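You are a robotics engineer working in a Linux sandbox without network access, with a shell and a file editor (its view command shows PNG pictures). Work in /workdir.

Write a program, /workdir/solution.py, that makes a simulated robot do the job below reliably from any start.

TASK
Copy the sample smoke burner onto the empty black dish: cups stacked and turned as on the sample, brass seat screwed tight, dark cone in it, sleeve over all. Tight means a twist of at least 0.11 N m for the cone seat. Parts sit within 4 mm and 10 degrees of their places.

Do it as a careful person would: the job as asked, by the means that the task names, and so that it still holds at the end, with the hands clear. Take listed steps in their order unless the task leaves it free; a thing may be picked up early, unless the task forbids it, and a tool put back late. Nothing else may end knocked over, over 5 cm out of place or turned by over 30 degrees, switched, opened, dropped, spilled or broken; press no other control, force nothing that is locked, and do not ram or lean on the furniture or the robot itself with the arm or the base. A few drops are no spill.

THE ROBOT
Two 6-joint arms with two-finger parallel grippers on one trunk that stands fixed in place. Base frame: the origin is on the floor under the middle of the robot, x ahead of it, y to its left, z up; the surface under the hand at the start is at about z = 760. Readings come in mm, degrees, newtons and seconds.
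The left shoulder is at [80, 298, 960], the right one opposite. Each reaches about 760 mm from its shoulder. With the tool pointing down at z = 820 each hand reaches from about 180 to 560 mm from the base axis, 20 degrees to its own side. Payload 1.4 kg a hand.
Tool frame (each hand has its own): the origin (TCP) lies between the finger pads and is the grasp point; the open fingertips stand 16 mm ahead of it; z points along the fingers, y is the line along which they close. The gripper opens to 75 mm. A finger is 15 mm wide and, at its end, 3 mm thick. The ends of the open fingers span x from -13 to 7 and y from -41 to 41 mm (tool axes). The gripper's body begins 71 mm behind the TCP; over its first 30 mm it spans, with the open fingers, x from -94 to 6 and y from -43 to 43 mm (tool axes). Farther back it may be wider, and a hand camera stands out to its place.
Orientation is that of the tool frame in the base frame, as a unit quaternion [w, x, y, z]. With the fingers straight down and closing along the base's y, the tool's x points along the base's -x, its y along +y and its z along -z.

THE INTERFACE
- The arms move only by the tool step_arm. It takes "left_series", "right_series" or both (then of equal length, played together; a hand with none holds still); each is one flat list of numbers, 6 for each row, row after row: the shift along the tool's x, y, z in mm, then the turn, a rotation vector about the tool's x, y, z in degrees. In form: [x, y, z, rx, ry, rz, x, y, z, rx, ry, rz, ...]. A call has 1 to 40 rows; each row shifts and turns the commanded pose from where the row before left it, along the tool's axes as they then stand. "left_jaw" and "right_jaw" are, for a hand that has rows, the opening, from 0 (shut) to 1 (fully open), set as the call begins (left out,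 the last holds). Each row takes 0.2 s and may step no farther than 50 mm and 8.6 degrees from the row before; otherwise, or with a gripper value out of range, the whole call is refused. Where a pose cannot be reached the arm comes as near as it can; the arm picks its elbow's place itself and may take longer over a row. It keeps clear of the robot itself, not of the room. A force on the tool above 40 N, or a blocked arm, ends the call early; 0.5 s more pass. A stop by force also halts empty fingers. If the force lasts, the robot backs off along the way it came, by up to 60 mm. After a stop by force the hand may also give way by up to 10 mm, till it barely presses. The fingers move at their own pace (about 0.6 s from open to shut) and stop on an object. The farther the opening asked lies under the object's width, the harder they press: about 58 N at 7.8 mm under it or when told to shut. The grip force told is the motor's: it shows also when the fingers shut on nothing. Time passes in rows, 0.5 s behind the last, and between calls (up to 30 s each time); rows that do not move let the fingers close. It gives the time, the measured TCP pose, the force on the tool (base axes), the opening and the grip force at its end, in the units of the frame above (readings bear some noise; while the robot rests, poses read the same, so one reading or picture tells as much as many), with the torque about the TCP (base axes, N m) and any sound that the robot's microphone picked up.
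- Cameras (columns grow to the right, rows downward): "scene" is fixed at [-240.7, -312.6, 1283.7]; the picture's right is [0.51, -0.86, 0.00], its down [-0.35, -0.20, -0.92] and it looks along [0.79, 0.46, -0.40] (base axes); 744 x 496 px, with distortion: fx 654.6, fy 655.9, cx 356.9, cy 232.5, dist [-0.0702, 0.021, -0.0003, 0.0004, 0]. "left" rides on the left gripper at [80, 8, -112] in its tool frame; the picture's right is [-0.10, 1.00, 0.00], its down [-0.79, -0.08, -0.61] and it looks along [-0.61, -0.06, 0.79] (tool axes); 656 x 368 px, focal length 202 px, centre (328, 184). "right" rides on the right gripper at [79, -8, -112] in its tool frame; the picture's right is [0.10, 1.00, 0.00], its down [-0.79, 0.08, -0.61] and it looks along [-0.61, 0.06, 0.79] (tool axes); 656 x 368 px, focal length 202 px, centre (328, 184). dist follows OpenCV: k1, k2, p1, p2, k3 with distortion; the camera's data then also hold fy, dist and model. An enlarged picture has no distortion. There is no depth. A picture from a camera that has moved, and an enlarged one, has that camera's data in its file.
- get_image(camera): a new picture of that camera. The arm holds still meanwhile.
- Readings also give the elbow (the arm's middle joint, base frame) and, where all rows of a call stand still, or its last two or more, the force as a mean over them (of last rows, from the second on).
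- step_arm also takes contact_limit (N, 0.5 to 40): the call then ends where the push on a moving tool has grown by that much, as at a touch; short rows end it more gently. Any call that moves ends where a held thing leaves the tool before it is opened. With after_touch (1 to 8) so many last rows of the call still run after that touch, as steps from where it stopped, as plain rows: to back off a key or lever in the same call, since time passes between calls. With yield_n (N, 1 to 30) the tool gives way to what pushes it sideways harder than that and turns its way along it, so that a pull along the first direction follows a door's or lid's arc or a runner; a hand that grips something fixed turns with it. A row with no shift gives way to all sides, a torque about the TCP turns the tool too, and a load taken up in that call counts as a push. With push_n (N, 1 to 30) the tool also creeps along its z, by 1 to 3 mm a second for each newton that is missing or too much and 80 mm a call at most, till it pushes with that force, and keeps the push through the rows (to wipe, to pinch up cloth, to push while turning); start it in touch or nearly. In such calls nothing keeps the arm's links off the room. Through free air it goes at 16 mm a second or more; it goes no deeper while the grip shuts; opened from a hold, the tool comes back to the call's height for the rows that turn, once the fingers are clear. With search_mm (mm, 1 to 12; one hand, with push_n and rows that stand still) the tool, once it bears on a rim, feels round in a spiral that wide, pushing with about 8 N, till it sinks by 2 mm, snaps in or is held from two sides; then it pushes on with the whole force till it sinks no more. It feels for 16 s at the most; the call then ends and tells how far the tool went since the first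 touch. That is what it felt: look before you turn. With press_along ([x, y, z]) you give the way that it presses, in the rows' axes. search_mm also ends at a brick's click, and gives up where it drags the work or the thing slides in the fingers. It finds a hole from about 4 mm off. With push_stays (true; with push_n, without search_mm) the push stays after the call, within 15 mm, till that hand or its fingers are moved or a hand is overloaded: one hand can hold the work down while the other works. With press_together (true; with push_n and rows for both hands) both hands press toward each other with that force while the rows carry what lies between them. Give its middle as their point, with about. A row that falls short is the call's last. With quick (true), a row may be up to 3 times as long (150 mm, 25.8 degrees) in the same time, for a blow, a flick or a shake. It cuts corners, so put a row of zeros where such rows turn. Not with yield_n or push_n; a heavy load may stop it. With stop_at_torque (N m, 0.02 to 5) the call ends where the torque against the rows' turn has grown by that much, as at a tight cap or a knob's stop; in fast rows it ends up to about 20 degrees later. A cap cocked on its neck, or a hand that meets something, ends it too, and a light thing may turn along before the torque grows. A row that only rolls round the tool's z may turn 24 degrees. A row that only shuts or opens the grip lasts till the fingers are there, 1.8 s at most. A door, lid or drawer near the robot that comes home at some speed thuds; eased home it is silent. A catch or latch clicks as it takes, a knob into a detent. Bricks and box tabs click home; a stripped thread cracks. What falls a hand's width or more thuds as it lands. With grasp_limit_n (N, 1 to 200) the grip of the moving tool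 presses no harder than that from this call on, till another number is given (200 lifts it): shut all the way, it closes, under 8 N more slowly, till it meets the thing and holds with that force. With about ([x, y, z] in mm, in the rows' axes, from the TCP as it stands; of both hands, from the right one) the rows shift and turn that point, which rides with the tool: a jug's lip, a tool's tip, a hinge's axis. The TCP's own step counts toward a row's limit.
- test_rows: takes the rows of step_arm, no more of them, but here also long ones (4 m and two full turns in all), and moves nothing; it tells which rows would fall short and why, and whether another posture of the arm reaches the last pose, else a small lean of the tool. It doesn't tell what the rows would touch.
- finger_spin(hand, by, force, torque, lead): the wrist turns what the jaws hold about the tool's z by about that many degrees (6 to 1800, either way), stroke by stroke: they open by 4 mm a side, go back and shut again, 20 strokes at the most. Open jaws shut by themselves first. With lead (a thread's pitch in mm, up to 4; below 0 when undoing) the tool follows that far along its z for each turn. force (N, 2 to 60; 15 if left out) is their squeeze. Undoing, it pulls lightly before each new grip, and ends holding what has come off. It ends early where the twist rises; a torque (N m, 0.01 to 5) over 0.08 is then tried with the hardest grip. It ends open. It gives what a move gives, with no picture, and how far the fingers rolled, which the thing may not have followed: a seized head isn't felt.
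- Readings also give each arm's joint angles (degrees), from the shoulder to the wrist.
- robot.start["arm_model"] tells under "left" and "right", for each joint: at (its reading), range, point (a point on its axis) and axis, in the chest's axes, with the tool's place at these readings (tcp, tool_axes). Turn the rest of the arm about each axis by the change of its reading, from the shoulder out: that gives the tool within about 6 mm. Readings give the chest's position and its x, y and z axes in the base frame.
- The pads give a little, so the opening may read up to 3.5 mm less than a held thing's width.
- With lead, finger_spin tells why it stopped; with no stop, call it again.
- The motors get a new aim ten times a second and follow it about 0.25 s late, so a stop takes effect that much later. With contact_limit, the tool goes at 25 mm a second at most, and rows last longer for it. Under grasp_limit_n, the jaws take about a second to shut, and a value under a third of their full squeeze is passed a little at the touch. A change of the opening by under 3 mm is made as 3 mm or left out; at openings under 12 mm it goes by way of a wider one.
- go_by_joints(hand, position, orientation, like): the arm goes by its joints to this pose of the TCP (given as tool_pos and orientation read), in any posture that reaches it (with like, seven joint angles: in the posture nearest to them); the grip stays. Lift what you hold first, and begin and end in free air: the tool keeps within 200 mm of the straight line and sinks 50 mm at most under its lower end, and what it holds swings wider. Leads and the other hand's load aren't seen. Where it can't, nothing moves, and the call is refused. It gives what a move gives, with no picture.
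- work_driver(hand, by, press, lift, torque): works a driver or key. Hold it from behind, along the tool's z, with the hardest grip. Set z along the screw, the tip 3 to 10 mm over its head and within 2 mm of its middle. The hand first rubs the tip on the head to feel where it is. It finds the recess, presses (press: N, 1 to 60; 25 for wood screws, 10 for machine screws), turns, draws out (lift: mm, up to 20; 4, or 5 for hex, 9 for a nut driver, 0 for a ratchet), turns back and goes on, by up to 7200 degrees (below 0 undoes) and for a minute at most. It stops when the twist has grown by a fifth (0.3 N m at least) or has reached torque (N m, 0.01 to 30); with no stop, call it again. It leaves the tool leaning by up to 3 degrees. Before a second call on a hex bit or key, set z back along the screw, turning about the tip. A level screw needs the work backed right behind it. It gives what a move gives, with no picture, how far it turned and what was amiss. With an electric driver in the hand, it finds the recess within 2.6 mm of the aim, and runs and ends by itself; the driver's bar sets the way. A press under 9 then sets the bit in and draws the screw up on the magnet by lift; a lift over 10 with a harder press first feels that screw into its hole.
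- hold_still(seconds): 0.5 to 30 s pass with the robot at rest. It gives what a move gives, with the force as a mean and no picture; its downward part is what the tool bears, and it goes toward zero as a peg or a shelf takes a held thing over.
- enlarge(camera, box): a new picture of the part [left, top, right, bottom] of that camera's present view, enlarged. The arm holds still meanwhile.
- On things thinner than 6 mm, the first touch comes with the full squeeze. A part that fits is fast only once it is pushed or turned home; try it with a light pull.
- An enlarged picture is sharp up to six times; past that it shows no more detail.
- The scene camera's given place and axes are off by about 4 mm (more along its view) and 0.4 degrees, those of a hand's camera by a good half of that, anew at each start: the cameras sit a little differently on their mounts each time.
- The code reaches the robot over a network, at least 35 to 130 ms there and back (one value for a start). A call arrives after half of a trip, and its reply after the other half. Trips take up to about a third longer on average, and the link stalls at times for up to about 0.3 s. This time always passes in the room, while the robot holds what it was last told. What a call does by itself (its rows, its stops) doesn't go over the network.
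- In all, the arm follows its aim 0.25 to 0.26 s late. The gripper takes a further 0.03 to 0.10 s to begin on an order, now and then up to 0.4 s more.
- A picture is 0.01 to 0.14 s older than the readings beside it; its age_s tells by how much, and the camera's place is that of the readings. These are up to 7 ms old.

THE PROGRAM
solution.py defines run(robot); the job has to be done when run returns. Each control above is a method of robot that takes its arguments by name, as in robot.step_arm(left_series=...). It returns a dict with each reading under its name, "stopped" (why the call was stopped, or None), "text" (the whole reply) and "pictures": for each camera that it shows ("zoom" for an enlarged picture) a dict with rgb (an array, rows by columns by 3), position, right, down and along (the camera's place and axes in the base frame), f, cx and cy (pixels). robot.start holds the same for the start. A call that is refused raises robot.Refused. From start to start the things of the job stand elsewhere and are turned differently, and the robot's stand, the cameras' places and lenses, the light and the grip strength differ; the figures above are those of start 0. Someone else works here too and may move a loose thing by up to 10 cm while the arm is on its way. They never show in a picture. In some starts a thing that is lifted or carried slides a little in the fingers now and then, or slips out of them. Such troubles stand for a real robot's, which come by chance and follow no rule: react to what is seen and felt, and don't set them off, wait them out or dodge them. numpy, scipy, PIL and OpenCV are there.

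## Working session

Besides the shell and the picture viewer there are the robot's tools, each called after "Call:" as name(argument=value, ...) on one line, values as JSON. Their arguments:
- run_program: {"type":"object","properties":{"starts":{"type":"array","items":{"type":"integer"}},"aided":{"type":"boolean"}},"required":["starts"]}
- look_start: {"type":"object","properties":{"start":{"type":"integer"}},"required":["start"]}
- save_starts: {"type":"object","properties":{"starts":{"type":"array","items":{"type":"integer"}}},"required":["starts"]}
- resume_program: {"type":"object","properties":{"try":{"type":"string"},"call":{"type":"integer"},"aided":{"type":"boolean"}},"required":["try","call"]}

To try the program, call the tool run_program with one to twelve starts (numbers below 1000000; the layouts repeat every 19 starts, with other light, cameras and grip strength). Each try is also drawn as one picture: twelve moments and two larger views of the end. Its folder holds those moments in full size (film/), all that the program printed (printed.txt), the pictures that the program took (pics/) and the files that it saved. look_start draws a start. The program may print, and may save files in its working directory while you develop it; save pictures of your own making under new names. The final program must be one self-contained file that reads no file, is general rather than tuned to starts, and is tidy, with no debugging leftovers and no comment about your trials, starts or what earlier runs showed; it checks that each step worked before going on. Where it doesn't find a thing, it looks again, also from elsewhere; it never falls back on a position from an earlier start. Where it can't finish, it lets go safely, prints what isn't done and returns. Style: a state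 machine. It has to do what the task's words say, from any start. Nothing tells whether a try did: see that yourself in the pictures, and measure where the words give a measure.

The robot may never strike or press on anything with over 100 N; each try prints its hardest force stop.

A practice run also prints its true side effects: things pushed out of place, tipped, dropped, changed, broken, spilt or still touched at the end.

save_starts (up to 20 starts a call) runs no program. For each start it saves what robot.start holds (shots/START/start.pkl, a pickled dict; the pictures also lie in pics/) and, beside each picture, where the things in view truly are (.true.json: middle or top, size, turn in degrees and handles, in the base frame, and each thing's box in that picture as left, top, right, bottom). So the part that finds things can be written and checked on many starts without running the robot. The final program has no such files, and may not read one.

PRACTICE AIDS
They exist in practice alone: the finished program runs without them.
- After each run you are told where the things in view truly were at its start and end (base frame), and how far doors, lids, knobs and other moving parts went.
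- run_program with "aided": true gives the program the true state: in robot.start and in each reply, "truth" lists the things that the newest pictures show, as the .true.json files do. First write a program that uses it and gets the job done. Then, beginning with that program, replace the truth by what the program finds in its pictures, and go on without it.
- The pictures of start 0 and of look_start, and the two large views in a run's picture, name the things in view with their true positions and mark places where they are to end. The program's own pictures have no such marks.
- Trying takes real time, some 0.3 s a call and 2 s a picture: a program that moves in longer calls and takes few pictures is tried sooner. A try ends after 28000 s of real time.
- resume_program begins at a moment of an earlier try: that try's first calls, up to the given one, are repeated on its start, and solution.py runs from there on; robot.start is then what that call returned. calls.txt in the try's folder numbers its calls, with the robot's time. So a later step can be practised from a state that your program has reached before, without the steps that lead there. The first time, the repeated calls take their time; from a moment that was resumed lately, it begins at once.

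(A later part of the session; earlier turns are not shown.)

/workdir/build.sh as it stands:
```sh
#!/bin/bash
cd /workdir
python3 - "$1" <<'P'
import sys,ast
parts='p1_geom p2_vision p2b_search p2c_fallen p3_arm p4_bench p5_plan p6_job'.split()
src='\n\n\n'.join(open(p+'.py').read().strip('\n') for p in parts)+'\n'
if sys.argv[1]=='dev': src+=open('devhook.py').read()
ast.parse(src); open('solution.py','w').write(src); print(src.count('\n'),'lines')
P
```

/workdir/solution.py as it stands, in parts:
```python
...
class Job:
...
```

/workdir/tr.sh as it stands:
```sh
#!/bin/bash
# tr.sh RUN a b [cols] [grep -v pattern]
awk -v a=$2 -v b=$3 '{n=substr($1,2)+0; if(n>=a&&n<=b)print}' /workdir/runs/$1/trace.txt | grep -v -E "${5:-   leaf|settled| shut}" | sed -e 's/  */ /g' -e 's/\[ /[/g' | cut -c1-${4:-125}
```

View /workdir/v/m.png

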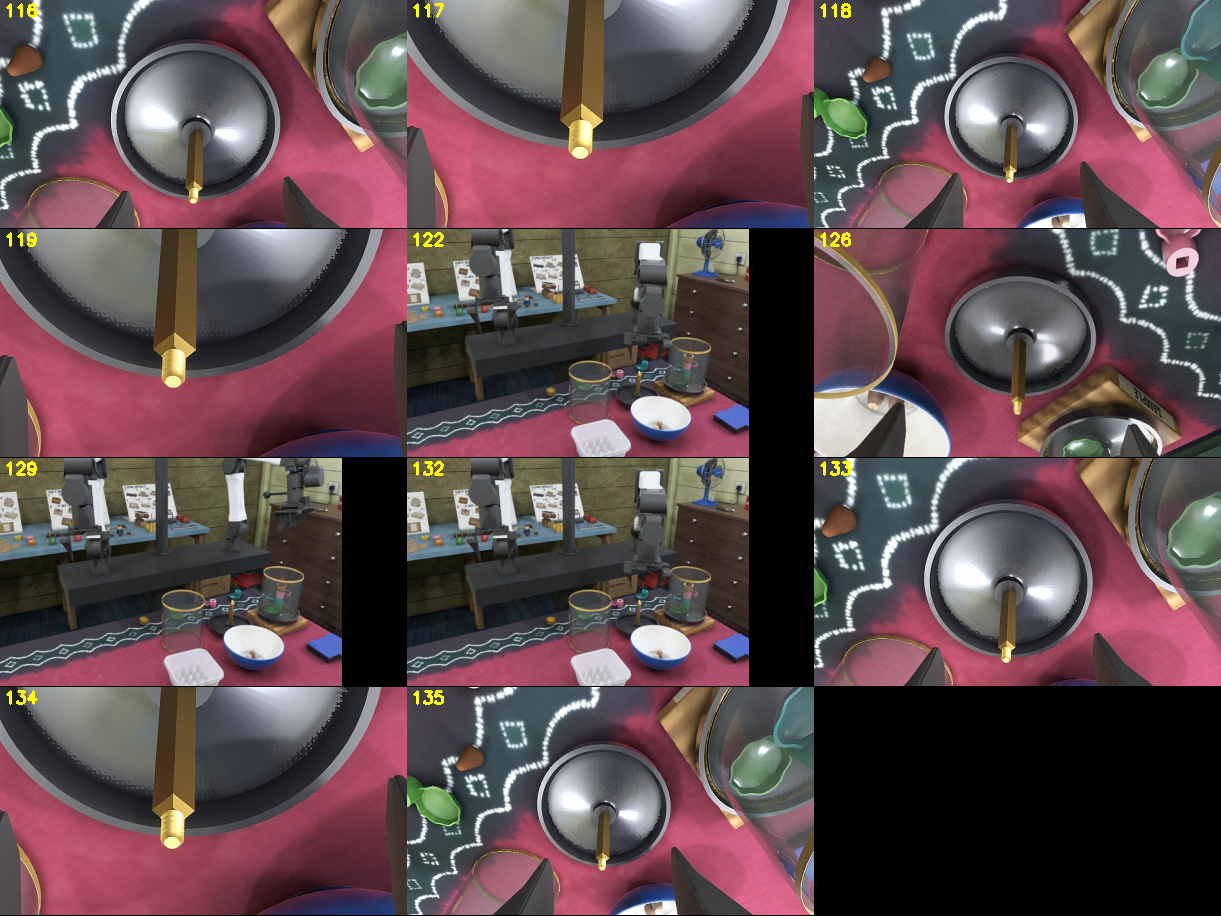

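```bash
cd /workdir && cat devhook.py && sed -n 1,200p p3_arm.py
```

```text
# ---- dev hooks
import pickle, time, os, traceback
np.set_printoptions(precision=1, suppress=True, linewidth=200, floatmode='fixed')
class Rec:
    def __init__(s, robot):
        s.r = robot; s.start = robot.start; s.Refused = robot.Refused; s.log = [('start', {}, s.strip(robot.start))]; s.clock = 0
    def strip(s, r):
        d = dict(r); d['pictures'] = {c: {k: v for k, v in p.items() if k != 'rgb'} for c, p in r.get('pictures', {}).items()}
        return d
    def __getattr__(s, n):
        def f(**k):
            r = getattr(s.r, n)(**k); s.log.append((n, k, s.strip(r))); s.clock = r.get('clock', s.clock)
            snd = [l for l in r['text'].split('\n') if 'sound' in l.lower() or 'heard' in l.lower() or 'out of reach' in l]
            if snd or r['stopped']: say('!!', snd, r['stopped'])
            return r
        return f
REC = [None]; LOG = []; NFIT = [0]; FITS = []
def say(*a): LOG.append('#%d ' % (len(REC[0].log) - 1) + ' '.join(str(x) for x in a))
_print = print
def print(*a): say('>>', *a); _print('#%d' % (len(REC[0].log) - 1), ' '.join(map(str, a))[:110 if 'Error' not in str(a[0]) else 900])
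_fit_outline = fit_outline; LAST = [None]
ARGS = {}
def fit_outline(pictures, outline, guesses, spread, blockers=(), hops=0):
    fit = _fit_outline(pictures, outline, guesses, spread, blockers, hops); LAST[0] = (fit, pictures)
    ARGS[len(REC[0].log) - 1] = ([(cv2.imencode('.jpg', p.rgb, [1, 97])[1], p.focal, p.centre, cv2.imencode('.png', p.covered)[1]) for p in pictures], getattr(outline, '__name__', ''), guesses, spread, blockers, hops)
    p = pictures[-1]; k = 656 / p.rgb.shape[1]; im = cv2.resize(p.rgb[:, :, ::-1], None, fx=k, fy=k)
    for T, c in ((guesses[0], (255, 128, 0)), (fit.pose, (0, 0, 255))):
        U = p.project(visible_pieces(outline, T, blockers)[:, 0]); U = U[p.shows(U)] if len(U) else U
        for u in U[::(4 if c[0] else 1)]: cv2.circle(im, tuple(int(((x + .5) * k - .5) * 16) for x in u), 14, c, -1, cv2.LINE_AA, 4)
    cv2.putText(im, '%.2f n%d' % (fit.support, fit.count), (5, 360), 0, .6, (0, 255, 255), 2)
    cv2.imwrite('fit_%03d.jpg' % (len(REC[0].log) - 1), im, [1, 80])
    return fit
def hook(cls, name, after):
    f = getattr(cls, name)
    def g(self, *a, **k):
        out = f(self, *a, **k); after(self, out, *a); return out
    g.__name__ = name; setattr(cls, name, g)
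_measure = Bench.measure
def measure(self, arm, name, guess, spread, *a, **k):
    LAST[0] = None; out = _measure(self, arm, name, guess, spread, *a, **k)
    if LAST[0] is None: return out
    fit, pics = LAST[0]; P = arm.camera @ fit.pose; col = colour_match(pics[0], name, fit.pose)[0]
    say(arm.hand[0], name, 'OK' if out[0] else 'NO', 'sup %.2f n%d col %.2f' % (fit.support, fit.count, col), 'd', to_step(inv(guess) @ P)[[0, 1, 2, 5]], 'at', P[:3, 3], 'h %.0f lean %.1f' % (heading(P), lean(P)), 'held' if arm.load == name else '')
    FITS.append((len(REC[0].log) - 1, arm.hand, name, bool(out[0]), fit.support, col, arm.camera, fit.pose, arm.load))
    return out
Bench.measure = measure
SCANS = []
def _cand(self, out, picture, camera, name):
    SCANS.append((len(REC[0].log) - 1, name, camera)); say('cand', name, [tuple(int(v) for v in p[:2, 3]) for p in out[:4]])
hook(Bench, 'candidates', _cand)
hook(Arm, 'shut', lambda s, out, f: say(s.hand[0], 'shut', s.gap))
hook(Arm, 'settle', lambda s, out, g, *a: say(s.hand[0], 'settled', s.miss(g), 'F', s.force))
hook(Planner, 'choose_grip', lambda s, out, n, t: out[0] and say('grip', n, out[0].hand, 'tilt %.0f' % (180 - lean(out[1]))))
hook(Planner, 'choose_stroke', lambda s, out: say('stroke', out[0].hand, out[1:]))
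hook(Planner, 'choose_spot', lambda s, out, *a: say('spot', out[:3, 3], 'h %.0f lean %.0f' % (heading(out), lean(out))))
_nudge = Arm.nudge
hook(Arm, "lower", lambda s, out, h, *a: say('lower %.1f' % out, s.load_pose[:3, 3], 'down %.1f' % s.bearing_down))
hook(Job, 'miss', lambda s, out, arm, h: say('miss@%.0f' % h, out))
hook(Job, 'post_watch', lambda s, out, arm, *a: say('watch', out, s.bench.other(arm).pose[:3, 3], 'yaws %.0f %.0f' % (heading(s.bench.other(arm).pose @ FINGERS_DOWN), heading(s.above(arm, 0) @ FINGERS_DOWN))))
hook(Bench, 'inspect', lambda s, out, arm, n: say('inspect', n, None if out is None else to_step(inv(s.place(n)) @ out)))
hook(Bench, 'examine', lambda s, out, n, p: say('examine', n, p, out, s.lost[n][:3, 3], 'lean %.0f' % lean(s.lost[n]), 'lying' if n in s.lying else ''))
hook(Planner, 'choose_righting', lambda s, out, n, p: say('righting', out[0].hand, 'rel %.0f tool %.0f' % (180 - lean(out[1]), 180 - lean(p @ out[1]))))
_ff = fit_fallen
def fit_fallen(views):
    out = _ff(views); say('fit_fallen %.2f lean %.0f low %.0f' % (out[0], lean(out[1]), underside(views[0].name, out[1]) - TABLE), [round(float(v.fits[0][0]), 2) for v in views]); return out
_scan = scan
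def scan(p, c, name, area):
    out = _scan(p, c, name, area)
    if area is not SEARCH_AREA: say('scene', [(round(float(s), 2), int(norm([x, y] - np.mean(area, 0)))) for s, x, y in out[:2]])
    return out
_peak = peak_direction
def peak_direction(t, m):
    out = _peak(t, m); say('   leaf %.0f lead %.2f' % out); return out
def run(robot):
    r = REC[0] = Rec(robot); job = Job(r); t0 = time.time()
    for n in 'begin survey calibrate search read_sample read_dish fetch look_closer pick_up set_aside stack_cup check_part retake start_seat screw tighten check_seat set_cone lower_sleeve recover finish give_up'.split():
        if not hasattr(job, n): continue
        def wrapped(n=n, f=getattr(job, n)):
            say('==', n, 't %.0f' % r.clock, *(['turned %.0f' % job.turned, 'idle', np.array(job.idle_twists[-1:]) * 100] if n in ('screw', 'tighten') else [])); return f()
        wrapped.__name__ = n; setattr(job, n, wrapped)
    try: job.run()
    except Exception: say(traceback.format_exc()); _print(traceback.format_exc()[-150:])
    finally:
        say('design', job.design, 'models', [a.model for a in job.bench.arms], 'real %.0f s' % (time.time() - t0))
        pickle.dump(r.log, open('log.pkl', 'wb')); pickle.dump((FITS, SCANS), open('fits.pkl', 'wb')); pickle.dump(ARGS, open('args.pkl', 'wb')); open('trace.txt', 'w').write('\n'.join(LOG) + '\n')
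_fv = FallenView.__init__
def _fvi(self, *a):
    _fv(self, *a); say('   view %.2f' % self.fits[0][0])
FallenView.__init__ = _fvi
# ---------------------------------------------------------------------------------------------------
# The arms
# ---------------------------------------------------------------------------------------------------

HANDS = ("left", "right")
FULL_GAP = 75.0
PAD = 10.0  # the part of the pads that grips lies this far ahead of the TCP
STIFFNESS = np.array([80, 80, 80, 10, 10, 10])  # of the joints, in N m per radian
PICTURE_SIZE = np.array([656, 368])
ERROR_SPREAD = np.array([0.8, 0.8, 1.0, 3, 2, 2.5, 1, 0.6, 0.7, 15, 6, 6, 0.7, 1.0])  # of an arm's model of errors


class Setback(Exception):
    """A step did not work; the job looks at how things stand and goes on from there."""


def joint_errors(joints, model):
    """What the joints' readings miss: six offsets, and the sag of the three joints that bear the weight."""
    q = np.radians(joints)
    fore = np.sin(q[..., 1] + q[..., 2] - np.arctan2(FOREARM[1], FOREARM[0]))
    loads = [0.5 * (np.sin(q[..., 1]) + fore) - 0.7, fore - 0.9, -np.sin(q[..., 1:4].sum(-1)) + 0.3]
    return model[:6] + np.stack([0 * fore, *(k * load for k, load in zip(model[6:9], loads)), 0 * fore, 0 * fore], -1)


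def footing(base, model):
    """How an arm's foot is shifted and tilted from where it is said to be."""
    return shift(*base) @ from_step(np.r_[model[9:], 0]) @ shift(*-base)


def body_spheres(gap):
    """Spheres (x, y, z, radius) that cover the gripper and its camera, in the tool's frame."""
    finger = np.array([[3, 2, 12, 4], [-4, 2, 12, 4], [1, 2, 3, 6], [-10, 2, 3, 6], [-1, 4, -12, 8], [-22, 3, -11, 7],
                       [-3, 9, -30, 11], [-22, 9, -30, 11], [-41, 6, -29, 9], [-7, 16, -52, 15], [-33, 16, -52, 15],
                       [-60, 14, -52, 14], [-83, 14, -60, 12]]) + [0, gap / 2, 0, 0]
    body = [[x, y, -84, 21] for x in (-13, -44, -75) for y in (-26, 0, 26)]
    motor = [[-44, 0, -118, 35], [-44, 0, -148, 35], [-44, 0, -178, 38], [-80, 0, -110, 20]]
    camera = [[x, 0, -124, 12] for x in (5, 25, 45, 65)] + [[87, 0, -121, 26]]
    return np.concatenate([finger, finger * [1, -1, 1, 1], body, motor, camera])


def load_spheres(name):
    """Spheres that cover a carried thing, in its own frame."""
    if name == "sleeve":
        return np.array([[*piece[0], 10] for z in (8, 40, 70, 100, 130)
                         for radius, count in ((50, 24), (30, 9), (10, 3)) for piece in ring(radius, z, count)])
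    spheres = []
    for x, radius, z0, z1 in solids(name):
        small = min(radius, (z1 - z0) / 2)
        spheres += [[*piece[0], small + 1] for piece in ring(radius - small, (z0 + z1) / 2, 8, x)]
    return np.array(spheres)


def eased(count):
    """Shares of a way that starts and ends gently."""
    share = np.arange(1, count + 1) / count
    return share if count < 3 else 0.35 * share + 0.65 * (1 - np.cos(np.pi * share)) / 2


class Arm:
    """One arm and its camera. Poses are true ones unless they are called readings."""

    def __init__(self, robot, hand):
        self.robot, self.hand = robot, hand
        start = robot.start
        x, y, _ = np.add(start["chest position"], start["arm_model"][hand]["point"][0])
        self.base = np.array([x, y, start["chest position"][2] + start["arm_model"][hand]["point"][1][2]])
        self.side = np.sign(y)
        self.model = 0 * ERROR_SPREAD
        self.load = self.held = None
        self.note(start)
        self.aim = self.command = self.reading
        self.opening, self.push = self.gap, 0.0
        self.wide = Picture.of(start["pictures"][hand])
        self.told_mount = inv(self.reading) @ camera_pose(start["pictures"][hand])
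        self.mount = self.told_mount

    def note(self, reply):
        w, x, y, z = reply[self.hand + "_orientation"]
        self.reading = shift(*reply[self.hand + "_tool_pos"])
        self.reading[:3, :3] = Rotation.from_quat([x, y, z, w]).as_matrix()
        self.gap = reply[self.hand + "_finger_gap"]
        self.force, self.torque = (np.array(reply[self.hand + key]) for key in ("_ft_force", "_torque"))

    def true_pose(self, reading, model=None):
        joints, model = inverse(self.base, reading), self.model if model is None else model
        return footing(self.base, model) @ forward(self.base, joints + joint_errors(joints, model))

    def joints_for(self, pose):
        joints = inverse(self.base, inv(footing(self.base, self.model)) @ pose)
        return joints - joint_errors(joints - joint_errors(joints, self.model), self.model)

    @property
    def pose(self):
        return self.true_pose(self.reading)

    @property
    def camera(self):
        return self.pose @ self.mount

    @property
    def cargo(self):
        return (self.load, self.held) if self.load else None

    @property
    def load_pose(self):
        return self.pose @ self.held

    @property
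    def load_aim(self):
        return (self.true_pose(self.aim) @ self.held)[:3, 3]

    @property
    def twist(self):
        """The torque with which the held thing resists being turned clockwise about the upright."""
        return self.torque[2] + np.cross((self.pose - self.load_pose)[:3, 3] / 1000, self.force)[2]

    @property
    def bearing_down(self):
        """About the force with which the soft joints press down, judged from how far the aim lies below the tool."""
        return (self.reading - self.aim)[2, 3] * 0.4 * (475 / norm(self.pose[:2, 3] - self.base[:2])) ** 2

    def centred(self, pose):
        """A thing's pose in the tool once the fingers have shut on its middle."""
        held = inv(self.pose) @ pose
        held[1, 3] -= (held @ shift(z=15))[1, 3]
        return held

    def take(self, name, pose):
        self.load, self.held = name, inv(self.pose) @ pose if name == "sleeve" else self.centred(pose)

    def azimuth(self, point):
        return bearing(np.asarray(point) - self.base)

    def spheres(self, poses, gap=None, load=None):
        """Centres and radii of spheres that cover the hand, the forearm and a load (name, pose in the tool)."""
        spheres = body_spheres(self.opening if gap is None else gap)
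        if load is not None:
            carried = load_spheres(load[0])
            spheres = np.concatenate([spheres, np.c_[carry(load[1], carried[:, :3]), carried[:, 3]]])
        elbow, wrist, _ = links(self.base, inverse(self.base, poses))
        motor = carry(wrist, [[48, 0, -WRIST_LINK], [74, 0, -WRIST_LINK]])
        forearm = wrist[..., None, :3, 3] + np.linspace(0, 1, 4)[:, None] * (elbow - wrist)[..., None, :3, 3]
        centres = np.concatenate([carry(poses, spheres[:, :3]), motor, forearm], -2)
        return centres.astype(np.float32), np.r_[spheres[:, 3], 2 * [39], 4 * [50]].astype(np.float32)

    def clearance(self, poses, obstacles, gap=None, load=None):
        """How far the hand and a load stay from upright cylinders (x, y, radius, top), and the hand from the table."""
        centres, radii = self.spheres(poses, gap, load)
        allowance = np.r_[5 * (body_spheres(0)[:, 2] > 0), np.full(len(radii), 1e3)][:len(radii)]  # for the fingertips
        least = centres[..., 2] - TABLE + allowance
        for x, y, radius, top in np.asarray(obstacles, np.float32):
            aside = np.hypot(centres[..., 0] - x, centres[..., 1] - y) - radius
            least = np.minimum(least, np.hypot(np.maximum(aside, 0), np.maximum(centres[..., 2] - top, 0)))
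        return (least - radii).min(-1)

    def distance(self, poses, other):
        """How far the arm stays from another arm's spheres."""
        centres, radii = self.spheres(poses)
        apart = norm(centres[..., None, :] - other[0].reshape(-1, 3), axis=-1)
        return (apart - radii[:, None] - np.resize(other[1], apart.shape[-1])).min((-1, -2))

    def margin(self, poses):
        return joint_margin(self.joints_for(poses))

    def attainable(self, poses):
        """The poses, or where the joints do not reach them, poses nearby."""
        joints = inverse(self.base, inv(footing(self.base, self.model)) @ poses, JOINT_RANGE[2, 0] + 4)
        errors = joint_errors(joints, self.model)
        joints = np.clip(joints - errors, *(JOINT_RANGE + [2.5, -2.5]).T) + errors
        return footing(self.base, self.model) @ forward(self.base, joints)

    # Moving

    def commands(self, aims, pushes):
        """The aims, changed so that the soft joints push straight down with the given forces, or below 0 lift."""
        joints, point = inverse(self.base, aims), (self.held if self.load else shift(z=PAD))[:, 3]
        moved = forward(self.base, joints[:, None] + 0.01 * np.eye(6)) - forward(self.base, joints)[:, None]
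        levers = (moved @ point)[..., 2] / np.radians(0.01) / 1000
        pushing = forward(self.base, joints - np.degrees(pushes[:, None] * levers / STIFFNESS))
        return np.where(pushes[:, None, None] != 0, pushing, aims)

    def play(self, readings, still=0, opening=None, push=None, **options):
        """Aims at the given readings row by row. Returns why the arm stopped early, if it did."""
        aims = np.array([self.aim, *readings])
        pushes = np.linspace(self.push, self.push if push is None else push, len(aims))
        commands = np.concatenate([[self.command], self.commands(aims, pushes)[1:]])
        aims, pushes, commands = (np.concatenate([part, part[[-1] * still]]) for part in (aims, pushes, commands))
        rows = to_step(inv(commands[:-1]) @ commands[1:]).round(4)
        if opening is not None:
            self.opening = opening
            options[self.hand + "_jaw"] = float(np.clip(opening / FULL_GAP, 0, 1))
        for first in range(0, len(rows), 40):
            part = rows[first:first + 40]
            reply = self.robot.step_arm(**{self.hand + "_series": part.ravel().tolist()}, **options)
            self.note(reply)
            if reply["stopped"] or any("out of reach" in key for key in reply):
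                self.aim, self.command, self.push = self.reading, self.reading, 0.0
                return reply["stopped"] or "out of reach"
            self.aim, self.command, self.push = (rowwise[first + len(part)] for rowwise in (aims, commands, pushes))
        return None
```

```bash
cd /workdir && ./build.sh dev && cat >> solution.py <<'P'
Job.fetch = lambda self: None
P
sed -n 200,400p p3_arm.py
```

```text
2472 lines
        return None

    def readings_for(self, poses):
        return forward(self.base, self.joints_for(np.asarray(poses)))

    def drive(self, readings, **options):
        stop = self.play(readings, **options)
        if stop:
            raise Setback(f"the {self.hand} arm stopped early ({stop})")

    def follow(self, poses, **options):
        """Aims at poses that lie a row apart."""
        self.drive(self.readings_for(poses), **options)

    def straight(self, goal, pace=20.0, start=None):
        """Poses on the straight way to the goal, about pace mm apart at the most."""
        start = self.true_pose(self.aim) if start is None else start
        step = to_step(inv(start) @ goal)
        rows = max(norm(step[:3]) / pace, norm(step[3:]) / min(7.0, pace))
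        return between(start, goal, eased(int(1.4 * rows) + 1))

    def sweep(self, goal, pace=30.0, start=None):
        """Poses on the way to the goal along which the joints turn evenly."""
        a, b = inverse(self.base, self.true_pose(self.aim) if start is None else start), inverse(self.base, goal)
        way = forward(self.base, np.linspace(a, b, 13))
        steps = to_step(inv(way[:-1]) @ way[1:])
        rows = 12 * max(norm(steps[:, :3], axis=1).max() / pace, norm(steps[:, 3:], axis=1).max() / min(7.5, pace / 3))
        return forward(self.base, a + eased(int(1.4 * rows) + 1)[:, None] * (b - a))

    def circle(self, centre, turn, rise=0.0, pace=7.0):
        """Poses that take the aim round an upright axis."""
        shares = eased(int(1.3 * abs(turn) / pace) + 1)
        x, y, _ = centre
        return shift(x, y, rise * shares) @ spin(Z, turn * shares) @ shift(-x, -y) @ self.true_pose(self.aim)

    def rise(self, height, pace=8.0, **options):
        """Moves up, as straight as the joints allow."""
        self.follow(self.attainable(self.straight(shift(z=height) @ self.true_pose(self.aim), pace)), **options)

    def press(self, force):
        """Pushes down with the force from now on."""
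        if force != self.push:
            self.drive([self.aim] * (int(abs(force - self.push) / 1.5) + 1), still=1, push=force)

    def nudge(self, goal, gain=1.0, pace=4.0, **options):
        """Shifts the aim by what the joints still lack of the goal."""
        lack = self.joints_for(goal) - inverse(self.base, self.reading)
        aim = forward(self.base, inverse(self.base, self.aim) + gain * lack)
        step = to_step(inv(self.aim) @ aim)
        rows = int(max(norm(step[:3]) / pace, norm(step[3:]) / 4)) + 1
        self.drive(between(self.aim, aim, eased(rows)), **options)

    def miss(self, goal):
        return to_step(inv(goal) @ self.pose)

    def settle(self, goal, within=1.0, tries=5):
        """Corrects until the soft joints have come to the goal."""
        first = self.aim
        for _ in range(tries):
            miss = self.miss(goal)
            if norm(miss[:3]) < within and norm(miss[3:]) < 0.6 * within:
                break
            if norm((self.aim - first)[:3, 3]) > 22 and norm(miss[:3]) > 4:
                self.drive(between(self.aim, first, eased(5)))
                raise Setback(f"something is in the {self.hand} hand's way")
            self.nudge(goal, 0.8)

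    def lower(self, height, centre=None, stride=12.0, force=4.0):
        """Lowers the load until its foot is at the height or rests, and returns how far it stays above.

        The joints stick and slip, so on the way it is kept from tilting, and it is steered back to the centre, if one
        is given, also while it bears on an edge."""
        first, steered, rests = self.load_pose, np.zeros(6), 0
        for _ in range(60):
            load = self.load_pose
            lack, aside = load[2, 3] - height, np.zeros(2) if centre is None else centre - load[:2, 3]
            tilted = to_step(first @ inv(load))[3:]
            tilted -= tilted.clip(-0.6, 0.6)
            resting = self.bearing_down > (force if lack > 1.2 else 2.0)
            rests = (rests + 1) * resting
            if lack < -1.5 or resting and (lack < 1.2 or rests > 5 or max(norm(aside) / 0.5, norm(tilted) / 0.2) < 1):
                break
            steer = np.clip(steered + 0.6 * np.r_[aside, 0, tilted], -7, 7) - steered
            steered += steer
            steer[2] = 0 if resting else -np.clip(lack + 3, 3, stride) / (3 if norm(aside) > 1.3 else 1)
            move = shift(*self.load_aim) @ from_step(steer) @ shift(*-self.load_aim)
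            self.follow(self.straight(move @ self.true_pose(self.aim), 3), still=1)
        return lack

    def slacken(self, aim, load):
        """Takes the strain off the joints: the aim returns to how it lay when the load was free at the given pose."""
        self.follow(self.straight(shift(*(self.load_pose - load)[:3, 3]) @ self.true_pose(aim), 3), still=1)

    def reach(self, goal, within, pace, **options):
        self.nudge(goal, pace=pace, **options)
        self.settle(goal, within)

    def open(self, gap):
        self.play([], still=2 + int(abs(gap - self.gap) / 25), opening=gap)

    def shut(self, force):
        self.play([], still=1, opening=0.0, grasp_limit_n=force)
        self.play([], still=2)

    # Looking

    def look(self, points=None, zoom=6.0):
        """A picture enlarged on the given points, or the whole view. It also renews the reading."""
        box = None
        if points is not None:
            pixels = self.wide.project(carry(inv(self.camera), points)).clip(0, PICTURE_SIZE)
            size = PICTURE_SIZE * max(1 / zoom, (np.ptp(pixels, axis=0) / PICTURE_SIZE).max())
            corner = ((pixels.min(0) + pixels.max(0) - size) / 2).clip(0, PICTURE_SIZE - size)
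            box = [int(round(value)) for value in (*corner, *(corner + size))]
        if box is None or box[2] - box[0] > 0.9 * PICTURE_SIZE[0]:
            shot = self.robot.get_image(camera=self.hand)["pictures"][self.hand]
        else:
            shot = self.robot.enlarge(camera=self.hand, box=box)["pictures"]["zoom"]
        self.reading = camera_pose(shot) @ inv(self.told_mount)
        return Picture.of(shot)

    def view(self, points=None, others=()):
        """As look, with this gripper and those of the other arms covered."""
        picture = self.look(points)
        for arm in (self, *others):
            for hull in gripper_hulls(arm.gap):
                corners = carry(inv(self.camera) @ arm.pose, hull)
                if arm is self or corners[:, 2].min() > 20:
                    picture.cover(corners)
        return picture

    def tiles(self):
        """Points that mark out overlapping parts of the camera's view."""
        for column, row in itertools.product((0, 0.3, 0.6), (0, 0.32)):
            pixels = (np.array([[0, 0], [0.4, 0.4]]) + [column, row]) * PICTURE_SIZE
            yield carry(self.camera, [300 * self.wide.ray(pixel) for pixel in pixels])

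    def sees(self, points):
        """Which of the points lie in the camera's view, clear of the gripper."""
        picture = Picture(self.wide.rgb, self.wide.focal, self.wide.centre)
        for hull in gripper_hulls(self.gap):
            picture.cover(carry(inv(self.mount), hull))
        return picture.shows(picture.project(carry(inv(self.camera), points)))

    def find_mount(self):
        """Measures, from the outline of the empty fingers, where the camera sits on the hand."""
        outline = finger_outline(self.gap)
        picture = self.look(carry(self.pose, outline[:, 0]), zoom=3.0)
        fit = fit_outline([picture], lambda eye: outline, [inv(self.told_mount)], [2, 2, 2, 0.15, 0.15, 0.15])
        if fit.support > 0.6:
            self.mount = inv(fit.pose)
        return fit.support > 0.6


class Calibration:
    """Finds the arms' joint errors from things that were seen standing upright on the table."""

    def __init__(self, arms):
        self.arms, self.sightings = arms, []

    def count(self, arm):
        return sum(sighting[0] == self.arms.index(arm) for sighting in self.sightings)

    def add(self, arm, fit, landmark, foot):
        """Sightings with the same landmark are of a thing that has not moved in between."""
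        spread = np.sqrt(np.diag(fit.covariance))
        self.sightings.append((self.arms.index(arm), arm.reading, fit.pose, landmark, foot,
                               0.7 + 0.7 * norm(spread[:3]), 0.2 + 1.5 * spread[3:5].max()))
        self.solve()

    def solve(self):
        hands, readings, seen, landmarks, feet, places, leans = (np.array(part) for part in zip(*self.sightings))
        same = (landmarks[:, None] == landmarks) / places ** 2
        same /= same.sum(1, keepdims=True)
        typical = [tool_pose([400, 200 * arm.side, 850], 0, 0) for arm in self.arms]

        def misfits(models):
            things, priors = np.empty_like(seen), []
            for index, (arm, model) in enumerate(zip(self.arms, models.reshape(2, -1))):
                mine = hands == index
                things[mine] = arm.true_pose(readings[mine], model) @ arm.mount @ seen[mine]
                priors += [model / ERROR_SPREAD,
                           (arm.true_pose(typical[index], model) - typical[index])[:3, 3] / [2.5, 4, 3]]
            spots = things[:, :2, 3]
            return np.concatenate([(things[:, :2, 2] / np.radians(leans)[:, None]).ravel(),
                                   ((spots - same @ spots) / places[:, None]).ravel(),
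                                   (things[:, 2, 3] - feet) / places, *priors])

        models = least_squares(misfits, np.concatenate([arm.model for arm in self.arms]), loss="soft_l1",
                               f_scale=1.5, max_nfev=12).x
        for arm, model in zip(self.arms, models.reshape(2, -1)):
            arm.model = model
```

Call:
run_program(starts=[69])

```text
start 69: the program ran to its end; ended at 94 s after 108 calls; force stops 0; side effects: none; picture: runs/029_start69/film.png
truly, at the start (base frame, mm): burner dish middle [449.0, 1.0, 809.0], turned -89.0 degrees; large leaf cup middle [318.0, -121.0, 772.0], turned 10.0 degrees; medium leaf cup middle [293.0, 143.0, 772.0], turned -68.0 degrees; small leaf cup middle [301.0, 20.0, 772.0], turned -124.0 degrees; backflow cone middle [329.0, -50.0, 776.0], turned -132.0 degrees; wind sleeve middle [446.0, -167.0, 830.0], turned 98.0 degrees; cone seat middle [310.0, -231.0, 769.0], turned -168.0 degrees; sample burner middle [485.0, 157.0, 846.0], turned -89.0 degrees; incense cone middle [584.0, -198.0, 783.0], turned -30.0 degrees; reject bowl middle [605.0, -50.0, 794.0], turned 90.0 degrees; incense cone middle [582.0, -218.0, 783.0], turned -70.0 degrees; broken cone middle [599.0, -41.0, 781.0], turned 140.0 degrees; incense cone middle [580.0, -237.0, 783.0], turned -110.0 degrees; tub lid middle [610.0, -230.0, 817.0], turned 85.0 degrees; broken cone middle [609.0, -60.0, 779.0], turned 90.0 degrees; incense cone middle [579.0, -256.0, 783.0], turned -150.0 degrees
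truly, at the end (base frame, mm): burner dish middle [449.0, 1.0, 809.0], turned -89.0 degrees; large leaf cup middle [318.0, -121.0, 772.0], turned 10.0 degrees; medium leaf cup middle [293.0, 143.0, 772.0], turned -68.0 degrees; small leaf cup middle [301.0, 20.0, 772.0], turned -124.0 degrees; backflow cone middle [329.0, -50.0, 776.0], turned -132.0 degrees; wind sleeve middle [446.0, -167.0, 830.0], turned 98.0 degrees; cone seat middle [310.0, -231.0, 769.0], turned -168.0 degrees; reject bowl middle [605.0, -50.0, 794.0], turned 90.0 degrees; broken cone middle [599.0, -41.0, 781.0], turned 140.0 degrees; sample burner middle [485.0, 157.0, 846.0], turned -89.0 degrees; broken cone middle [609.0, -60.0, 779.0], turned 90.0 degrees; incense cone middle [584.0, -198.0, 783.0], turned -30.0 degrees; incense cone middle [582.0, -218.0, 783.0], turned -70.0 degrees; incense cone middle [603.0, -200.0, 783.0], turned 170.0 degrees; incense cone middle [580.0, -237.0, 783.0], turned -110.0 degrees; tub lid middle [610.0, -230.0, 817.0], turned 85.0 degrees
truly, parts that move: ink pad lid turns from 0 (shut) to 170 (open) degrees: -0 at the start, -0 to -0 on the way, -0 at the end
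```

```bash
cd /workdir && ./tr.sh 029_start69 0 120 150 | grep -v "cand\|scene" | head -90; tail -3 runs/029_start69/trace.txt
```

```text
#0 == begin t 0
#2 == survey t 2
#7 l dish OK sup 0.80 n181 col 0.56 d [-11.4 3.7 11.2 0.1] at [470.6 -22.3 771.2] h 0 lean 0.9 
#9 l green cup OK sup 0.94 n82 col 1.00 d [-0.4 4.4 6.6 11.0] at [321.6 -149.6 766.6] h 11 lean 4.7 
#10 l teal cup OK sup 0.98 n82 col 0.99 d [2.1 0.8 -3.1 24.1] at [302.1 138.8 756.9] h 24 lean 3.0 
#11 l pink cup OK sup 0.91 n82 col 0.61 d [0.3 1.4 2.9 -32.4] at [326.3 15.4 762.9] h -32 lean 3.1 
#12 l seat NO sup 0.45 n111 col 0.88 d [-0.1 2.3 0.0 0.0] at [335.9 -253.7 760.0] h 0 lean 0.4 
#13 l seat NO sup 0.26 n111 col 0.87 d [0.0 -0.7 -0.1 -0.0] at [468.0 85.3 759.9] h -0 lean 0.2 
#14 l seat NO sup 0.27 n110 col 0.84 d [0.2 0.4 0.1 0.0] at [454.2 200.4 760.1] h 0 lean 0.1 
#15 l cone NO sup 0.46 n60 col 0.31 d [6.1 2.6 0.5 -0.0] at [506.1 82.6 760.5] h -0 lean 0.2 
#16 l cone NO sup 0.52 n60 col 1.00 d [0.3 -0.4 0.2 0.0] at [350.3 -68.4 760.2] h 0 lean 0.4 
#17 l cone NO sup 0.31 n60 col 0.39 d [2.2 1.9 0.2 0.0] at [444.2 205.9 760.2] h 0 lean 0.0 
#19 l dish OK sup 0.96 n208 col 0.62 d [-3.0 -2.4 11.3 0.9] at [468.0 -16.3 771.3] h 1 lean 4.6 
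#20 l teal cup OK sup 0.90 n82 col 0.85 d [4.0 -1.5 -2.1 0.2] at [301.4 137.8 757.9] h -66 lean 0.8 
#21 l pink cup OK sup 0.96 n82 col 0.97 d [1.4 -0.4 1.3 -0.1] at [321.7 14.7 761.3] h -125 lean 0.6 
#23 l sample NO sup 0.53 n105 col 0.46 d [0.2 -2.1 -0.8 -0.0] at [416.2 -170.1 783.2] h -0 lean 0.6 
#24 l sample OK sup 0.58 n157 col 0.33 d [-11.3 -4.1 3.3 0.1] at [514.7 143.9 787.3] h 0 lean 2.4 
#25 l seat NO sup 0.28 n110 col 0.84 d [-1.3 -1.7 -0.2 -0.0] at [462.7 82.3 759.8] h -0 lean 0.1 
#26 l seat NO sup 0.29 n109 col 0.92 d [0.0 0.9 0.1 -0.0] at [454.0 198.9 760.1] h -0 lean 0.2 
#27 l seat NO sup 0.21 n111 col 0.32 d [0.3 -0.3 0.1 0.0] at [568.3 -258.3 760.1] h 0 lean 0.1 
#28 l cone NO sup 0.54 n54 col 0.92 d [1.5 -1.1 -0.2 -0.1] at [341.5 -69.1 759.8] h -0 lean 0.4 
#29 l cone NO sup 0.45 n60 col 0.68 d [0.5 -0.7 0.1 -0.1] at [190.5 417.3 760.1] h -0 lean 0.8 
#30 l cone NO sup 0.26 n60 col 0.76 d [0.2 3.8 0.2 0.0] at [436.2 197.8 760.2] h 0 lean 0.1 
#32 l dish OK sup 0.98 n215 col 0.70 d [-2.1 18.3 6.5 1.7] at [464.5 -2.6 766.5] h -1 lean 4.4 
#33 l sample OK sup 0.89 n74 col 0.21 d [-11.8 2.5 -1.8 0.0] at [498.0 159.6 782.2] h 3 lean 1.3 
#34 l green cup OK sup 0.94 n82 col 1.00 d [2.5 8.7 -4.1 0.2] at [316.9 -125.6 755.9] h 11 lean 0.7 
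#35 l teal cup OK sup 0.93 n82 col 0.82 d [-10.0 5.8 -2.9 -0.4] at [296.2 156.2 757.1] h -66 lean 0.2 
#36 l pink cup OK sup 0.88 n82 col 0.61 d [-10.8 -3.3 -1.6 -0.2] at [323.9 29.8 758.4] h -122 lean 0.5 
#38 l seat NO sup 0.31 n111 col 0.79 d [0.3 -2.0 0.1 -0.0] at [446.3 98.0 760.1] h -0 lean 0.1 
#39 l seat NO sup 0.36 n78 col 0.74 d [-6.3 0.5 -0.5 0.0] at [549.7 218.5 759.5] h 0 lean 0.1 
#40 l seat NO sup 0.28 n110 col 0.55 d [3.3 0.9 -0.1 0.0] at [259.3 -215.1 759.9] h 0 lean 0.2 
#41 l cone NO sup 0.38 n60 col 0.94 d [-0.5 0.2 0.0 -0.1] at [273.5 286.2 760.0] h -0 lean 0.0 
#42 l cone NO sup 0.41 n60 col 0.86 d [2.2 1.0 0.2 -0.0] at [448.2 297.0 760.2] h -0 lean 0.5 
#43 l cone NO sup 0.21 n60 col 0.97 d [-11.5 -0.0 -0.8 -0.0] at [480.5 296.0 759.2] h -0 lean 0.3 
#45 l dish OK sup 0.96 n209 col 0.76 d [2.7 5.7 -2.6 0.2] at [467.8 10.8 757.4] h 3 lean 1.2 
#46 l sample OK sup 0.91 n22 col 0.00 d [-1.9 3.8 -0.6 -0.0] at [491.4 159.9 783.4] h 2 lean 0.0 
#47 l green cup OK sup 0.94 n82 col 1.00 d [1.2 1.7 -3.4 0.3] at [311.0 -126.1 756.6] h 11 lean 0.5 
#48 l teal cup OK sup 0.95 n82 col 1.00 d [-2.3 1.6 -2.2 -0.1] at [292.3 157.4 757.8] h -67 lean 0.2 
#49 l pink cup OK sup 0.91 n82 col 0.60 d [-2.0 -1.0 -1.6 -0.0] at [315.8 30.2 758.4] h -123 lean 0.1 
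#51 l sleeve OK sup 0.85 n220 col 0.93 d [0.6 -2.8 -1.9 0.1] at [456.6 -168.8 758.1] h 0 lean 0.3 
#52 l seat OK sup 0.91 n110 col 0.98 d [-0.2 1.7 -0.0 0.0] at [319.8 -232.3 760.0] h 0 lean 0.3 
#53 l cone OK sup 0.83 n60 col 1.00 d [-2.1 2.0 -0.1 -0.0] at [335.9 -52.0 759.9] h -0 lean 0.4 
#58 r dish OK sup 1.00 n195 col 0.81 d [-1.7 2.1 3.0 -3.6] at [448.3 -1.9 763.0] h -2 lean 1.7 
#59 r sample OK sup 0.58 n25 col 0.00 d [-10.2 2.1 -4.7 0.0] at [477.7 156.2 779.3] h 1 lean 0.3 
#60 r sleeve OK sup 0.79 n162 col 0.63 d [-7.9 0.3 -2.1 0.0] at [443.9 -171.6 757.9] h -0 lean 0.2 
#61 r green cup OK sup 0.98 n82 col 1.00 d [-0.8 0.7 1.4 -0.1] at [298.3 -126.3 761.4] h 9 lean 0.9 
#62 r teal cup OK sup 0.98 n82 col 0.60 d [0.7 1.3 0.5 0.2] at [289.6 157.6 760.5] h -68 lean 0.3 
#63 r pink cup OK sup 0.96 n82 col 0.98 d [0.2 0.7 0.3 -0.1] at [310.5 30.0 760.3] h -124 lean 0.4 
#66 r dish OK sup 1.00 n189 col 0.66 d [0.4 1.1 1.4 -0.1] at [450.3 -0.8 761.4] h 1 lean 0.2 
#67 r sample OK sup 0.82 n156 col 0.52 d [19.0 -4.4 -0.8 -0.0] at [488.4 156.2 783.2] h 4 lean 0.3 
#68 r sleeve OK sup 0.86 n173 col 0.82 d [-0.8 0.5 -0.8 0.0] at [447.7 -169.1 759.2] h 2 lean 0.2 
#69 r green cup OK sup 0.90 n82 col 0.93 d [0.5 0.8 0.7 -0.0] at [300.0 -125.9 760.7] h 10 lean 0.1 
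#72 r dish OK sup 0.93 n202 col 0.76 d [0.6 -3.9 -1.9 -0.9] at [451.0 -4.5 758.1] h -0 lean 0.4 
#73 r sample OK sup 0.83 n30 col 0.00 d [-0.5 -1.3 -0.2 0.0] at [487.2 153.9 783.8] h 4 lean 0.1 
#74 r sleeve OK sup 0.84 n168 col 0.81 d [-0.3 0.8 -1.8 0.0] at [446.9 -169.3 758.2] h 2 lean 0.5 
#75 r green cup OK sup 0.94 n82 col 1.00 d [0.5 -0.9 -0.1 0.0] at [299.8 -127.3 759.9] h 10 lean 0.0 
#76 r teal cup OK sup 0.96 n82 col 0.94 d [2.0 0.6 0.3 0.3] at [288.5 155.3 760.3] h -67 lean 0.3 
#77 r pink cup OK sup 0.97 n82 col 0.60 d [1.3 1.4 0.9 0.2] at [310.3 27.9 760.9] h -124 lean 0.3 
#80 r dish OK sup 0.99 n215 col 0.63 d [-0.4 -1.0 -0.8 -0.4] at [450.0 -3.3 759.2] h -0 lean 0.3 
#81 r sample OK sup 0.80 n161 col 0.67 d [2.0 1.7 -2.7 0.0] at [488.8 156.2 781.3] h 4 lean 0.3 
#82 r sleeve OK sup 0.79 n118 col 0.31 d [-0.9 -0.7 -0.4 -0.1] at [446.4 -169.6 759.6] h 2 lean 0.1 
#83 r green cup OK sup 0.96 n82 col 0.95 d [-0.2 -0.1 -0.5 -0.1] at [299.3 -127.0 759.5] h 10 lean 0.1 
#84 r teal cup OK sup 0.95 n82 col 0.60 d [-0.5 0.6 -0.9 -0.5] at [288.4 156.5 759.1] h -68 lean 0.1 
#85 r pink cup OK sup 0.96 n82 col 0.60 d [-0.1 -0.0 0.4 -0.3] at [309.8 28.4 760.4] h -124 lean 0.3 
#86 == read_sample t 60
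#89 l sample OK sup 0.94 n143 col 0.46 d [-3.3 -7.0 -0.5 0.0] at [486.2 149.0 783.5] h 4 lean 0.7 
#92 l sample OK sup 0.91 n148 col 0.55 d [0.9 1.6 -0.1 0.0] at [486.9 150.7 783.9] h 4 lean 0.7 
#95 l sample OK sup 0.96 n142 col 0.45 d [1.4 0.5 0.8 0.0] at [488.3 151.3 784.8] h 4 lean 1.1 
#96 == read_dish t 75
#101 l dish OK sup 0.99 n342 col 0.67 d [-0.7 -5.7 4.5 0.7] at [449.1 -8.1 764.5] h 0 lean 1.3 
#108 r dish OK sup 0.96 n312 col 0.74 d [0.1 1.7 1.1 0.1] at [449.3 -2.1 761.1] h 0 lean 0.1 
#108 == fetch t 93
#108 design [('green cup', np.float64(-88.74447113317503)), ('teal cup', np.float64(-178.744471133175)), ('pink cup', np.float64(91.25552886682497))] 
#108 r dish OK sup 0.96 n312 col 0.74 d [0.1 1.7 1.1 0.1] at [449.3  -2.1 761.1] h 0 lean 0.1 
#108 == fetch t 93
#108 design [('green cup', np.float64(-88.74447113317503)), ('teal cup', np.float64(-178.744471133175)), ('pink cup', np.float64(91.25552886682497))] models [array([-0.0,  0.4,  0.9,  4.7, -1.2, -1.5,  1.4,  0.1, -0.6, 21.4, -0.3, -7.5, -0.4, -1.1]), array([-0.3,  0.0,  0.6,  0.1, -0.4,  3.6,  0.6, -0.1, -0.5,  1.3,  2.6, -4.6, -0.2, -1.2])] real 149 s
```

```bash
cd /workdir && cat runs/028_start69/pics/116_zoom.json | head -c 600; echo; ls shots | tr '\n' ' '; sed -n 1,25p p2_vision.py; grep -n "def of" -A14 p2_vision.py; grep -n "def camera_pose" -A6 p*.py
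```

```text
{"position": [351.6, 76.5, 999.5], "right": [0.6594, 0.7513, 0.0259], "down": [0.4671, -0.4364, 0.769], "along": [0.5891, -0.495, -0.6387], "f": 490.2, "cx": 336.5, "cy": 358.3, "age_s": 0.016}
0 1 10 11 12 13 14 15 16 17 18 2 3 4 5 6 7 8 9 # ---------------------------------------------------------------------------------------------------
# Outlines: short pieces of a thing's edges (pairs of points), as seen from an eye in the thing's frame
# ---------------------------------------------------------------------------------------------------

CORNERS = np.array([[1, 1], [-1, 1], [-1, -1], [1, -1]])


def ring(radius, z, count, x=0.0):
    angle = np.linspace(0, 2 * np.pi, count, endpoint=False)[:, None] + [0, 0.01]
    return np.stack([x + radius * np.cos(angle), radius * np.sin(angle), z + 0 * angle], -1)


def line(a, b, count):
    share = ((np.arange(count) + 0.5) / count)[:, None] + [0, 0.01]
    return np.asarray(a, float) + share[..., None] * np.subtract(b, a)


def facing(pieces, eye, least=0.15):
    """The pieces of a ring on the side towards the eye, or with least below 0 on the other side."""
    out, view = pieces[:, 0, :2], eye[:2] - pieces[:, 0, :2]
    share = (out * view).sum(1) / (norm(out, axis=1) * norm(view, axis=1))
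    return pieces[share > least] if least > 0 else pieces[share < least]


def flanks(eye, r0, z0, r1, z1, count):
164:    def of(cls, shot):
165-        rgb, focal, centre = np.ascontiguousarray(shot["rgb"]), shot["f"], (shot["cx"] - 0.5, shot["cy"] - 0.5)
166-        if "dist" in shot:
167-            given, even = (np.array([[focal, 0, centre[0]], [0, fy, centre[1]], [0, 0, 1]])
168-                           for fy in (shot.get("fy", focal), focal))
169-            rgb = cv2.undistort(rgb, given, np.asarray(shot["dist"], float), None, even)
170-        return cls(rgb, focal, centre)
171-
172-    def shrunk(self, factor):
173-        if factor > 0.8:
174-            return self
175-        rgb, covered = (cv2.resize(image, None, fx=factor, fy=factor, interpolation=cv2.INTER_AREA)
176-                        for image in (self.rgb, self.covered))
177-        return Picture(rgb, self.focal * factor, (self.centre + 0.5) * factor - 0.5, covered)
178-
p2_vision.py:149:def camera_pose(shot):
p2_vision.py-150-    pose = shift(*shot["position"])
p2_vision.py-151-    pose[:3, :3] = Rotation.from_matrix(np.stack([shot["right"], shot["down"], shot["along"]], 1)).as_matrix()
p2_vision.py-152-    return pose
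p2_vision.py-153-
p2_vision.py-154-
p2_vision.py-155-class Picture:
```

Call:
save_starts(starts=[69])

```text
shots/69: start.pkl, pics/000_scene.true.json, pics/000_right.true.json, pics/000_left.true.json
```

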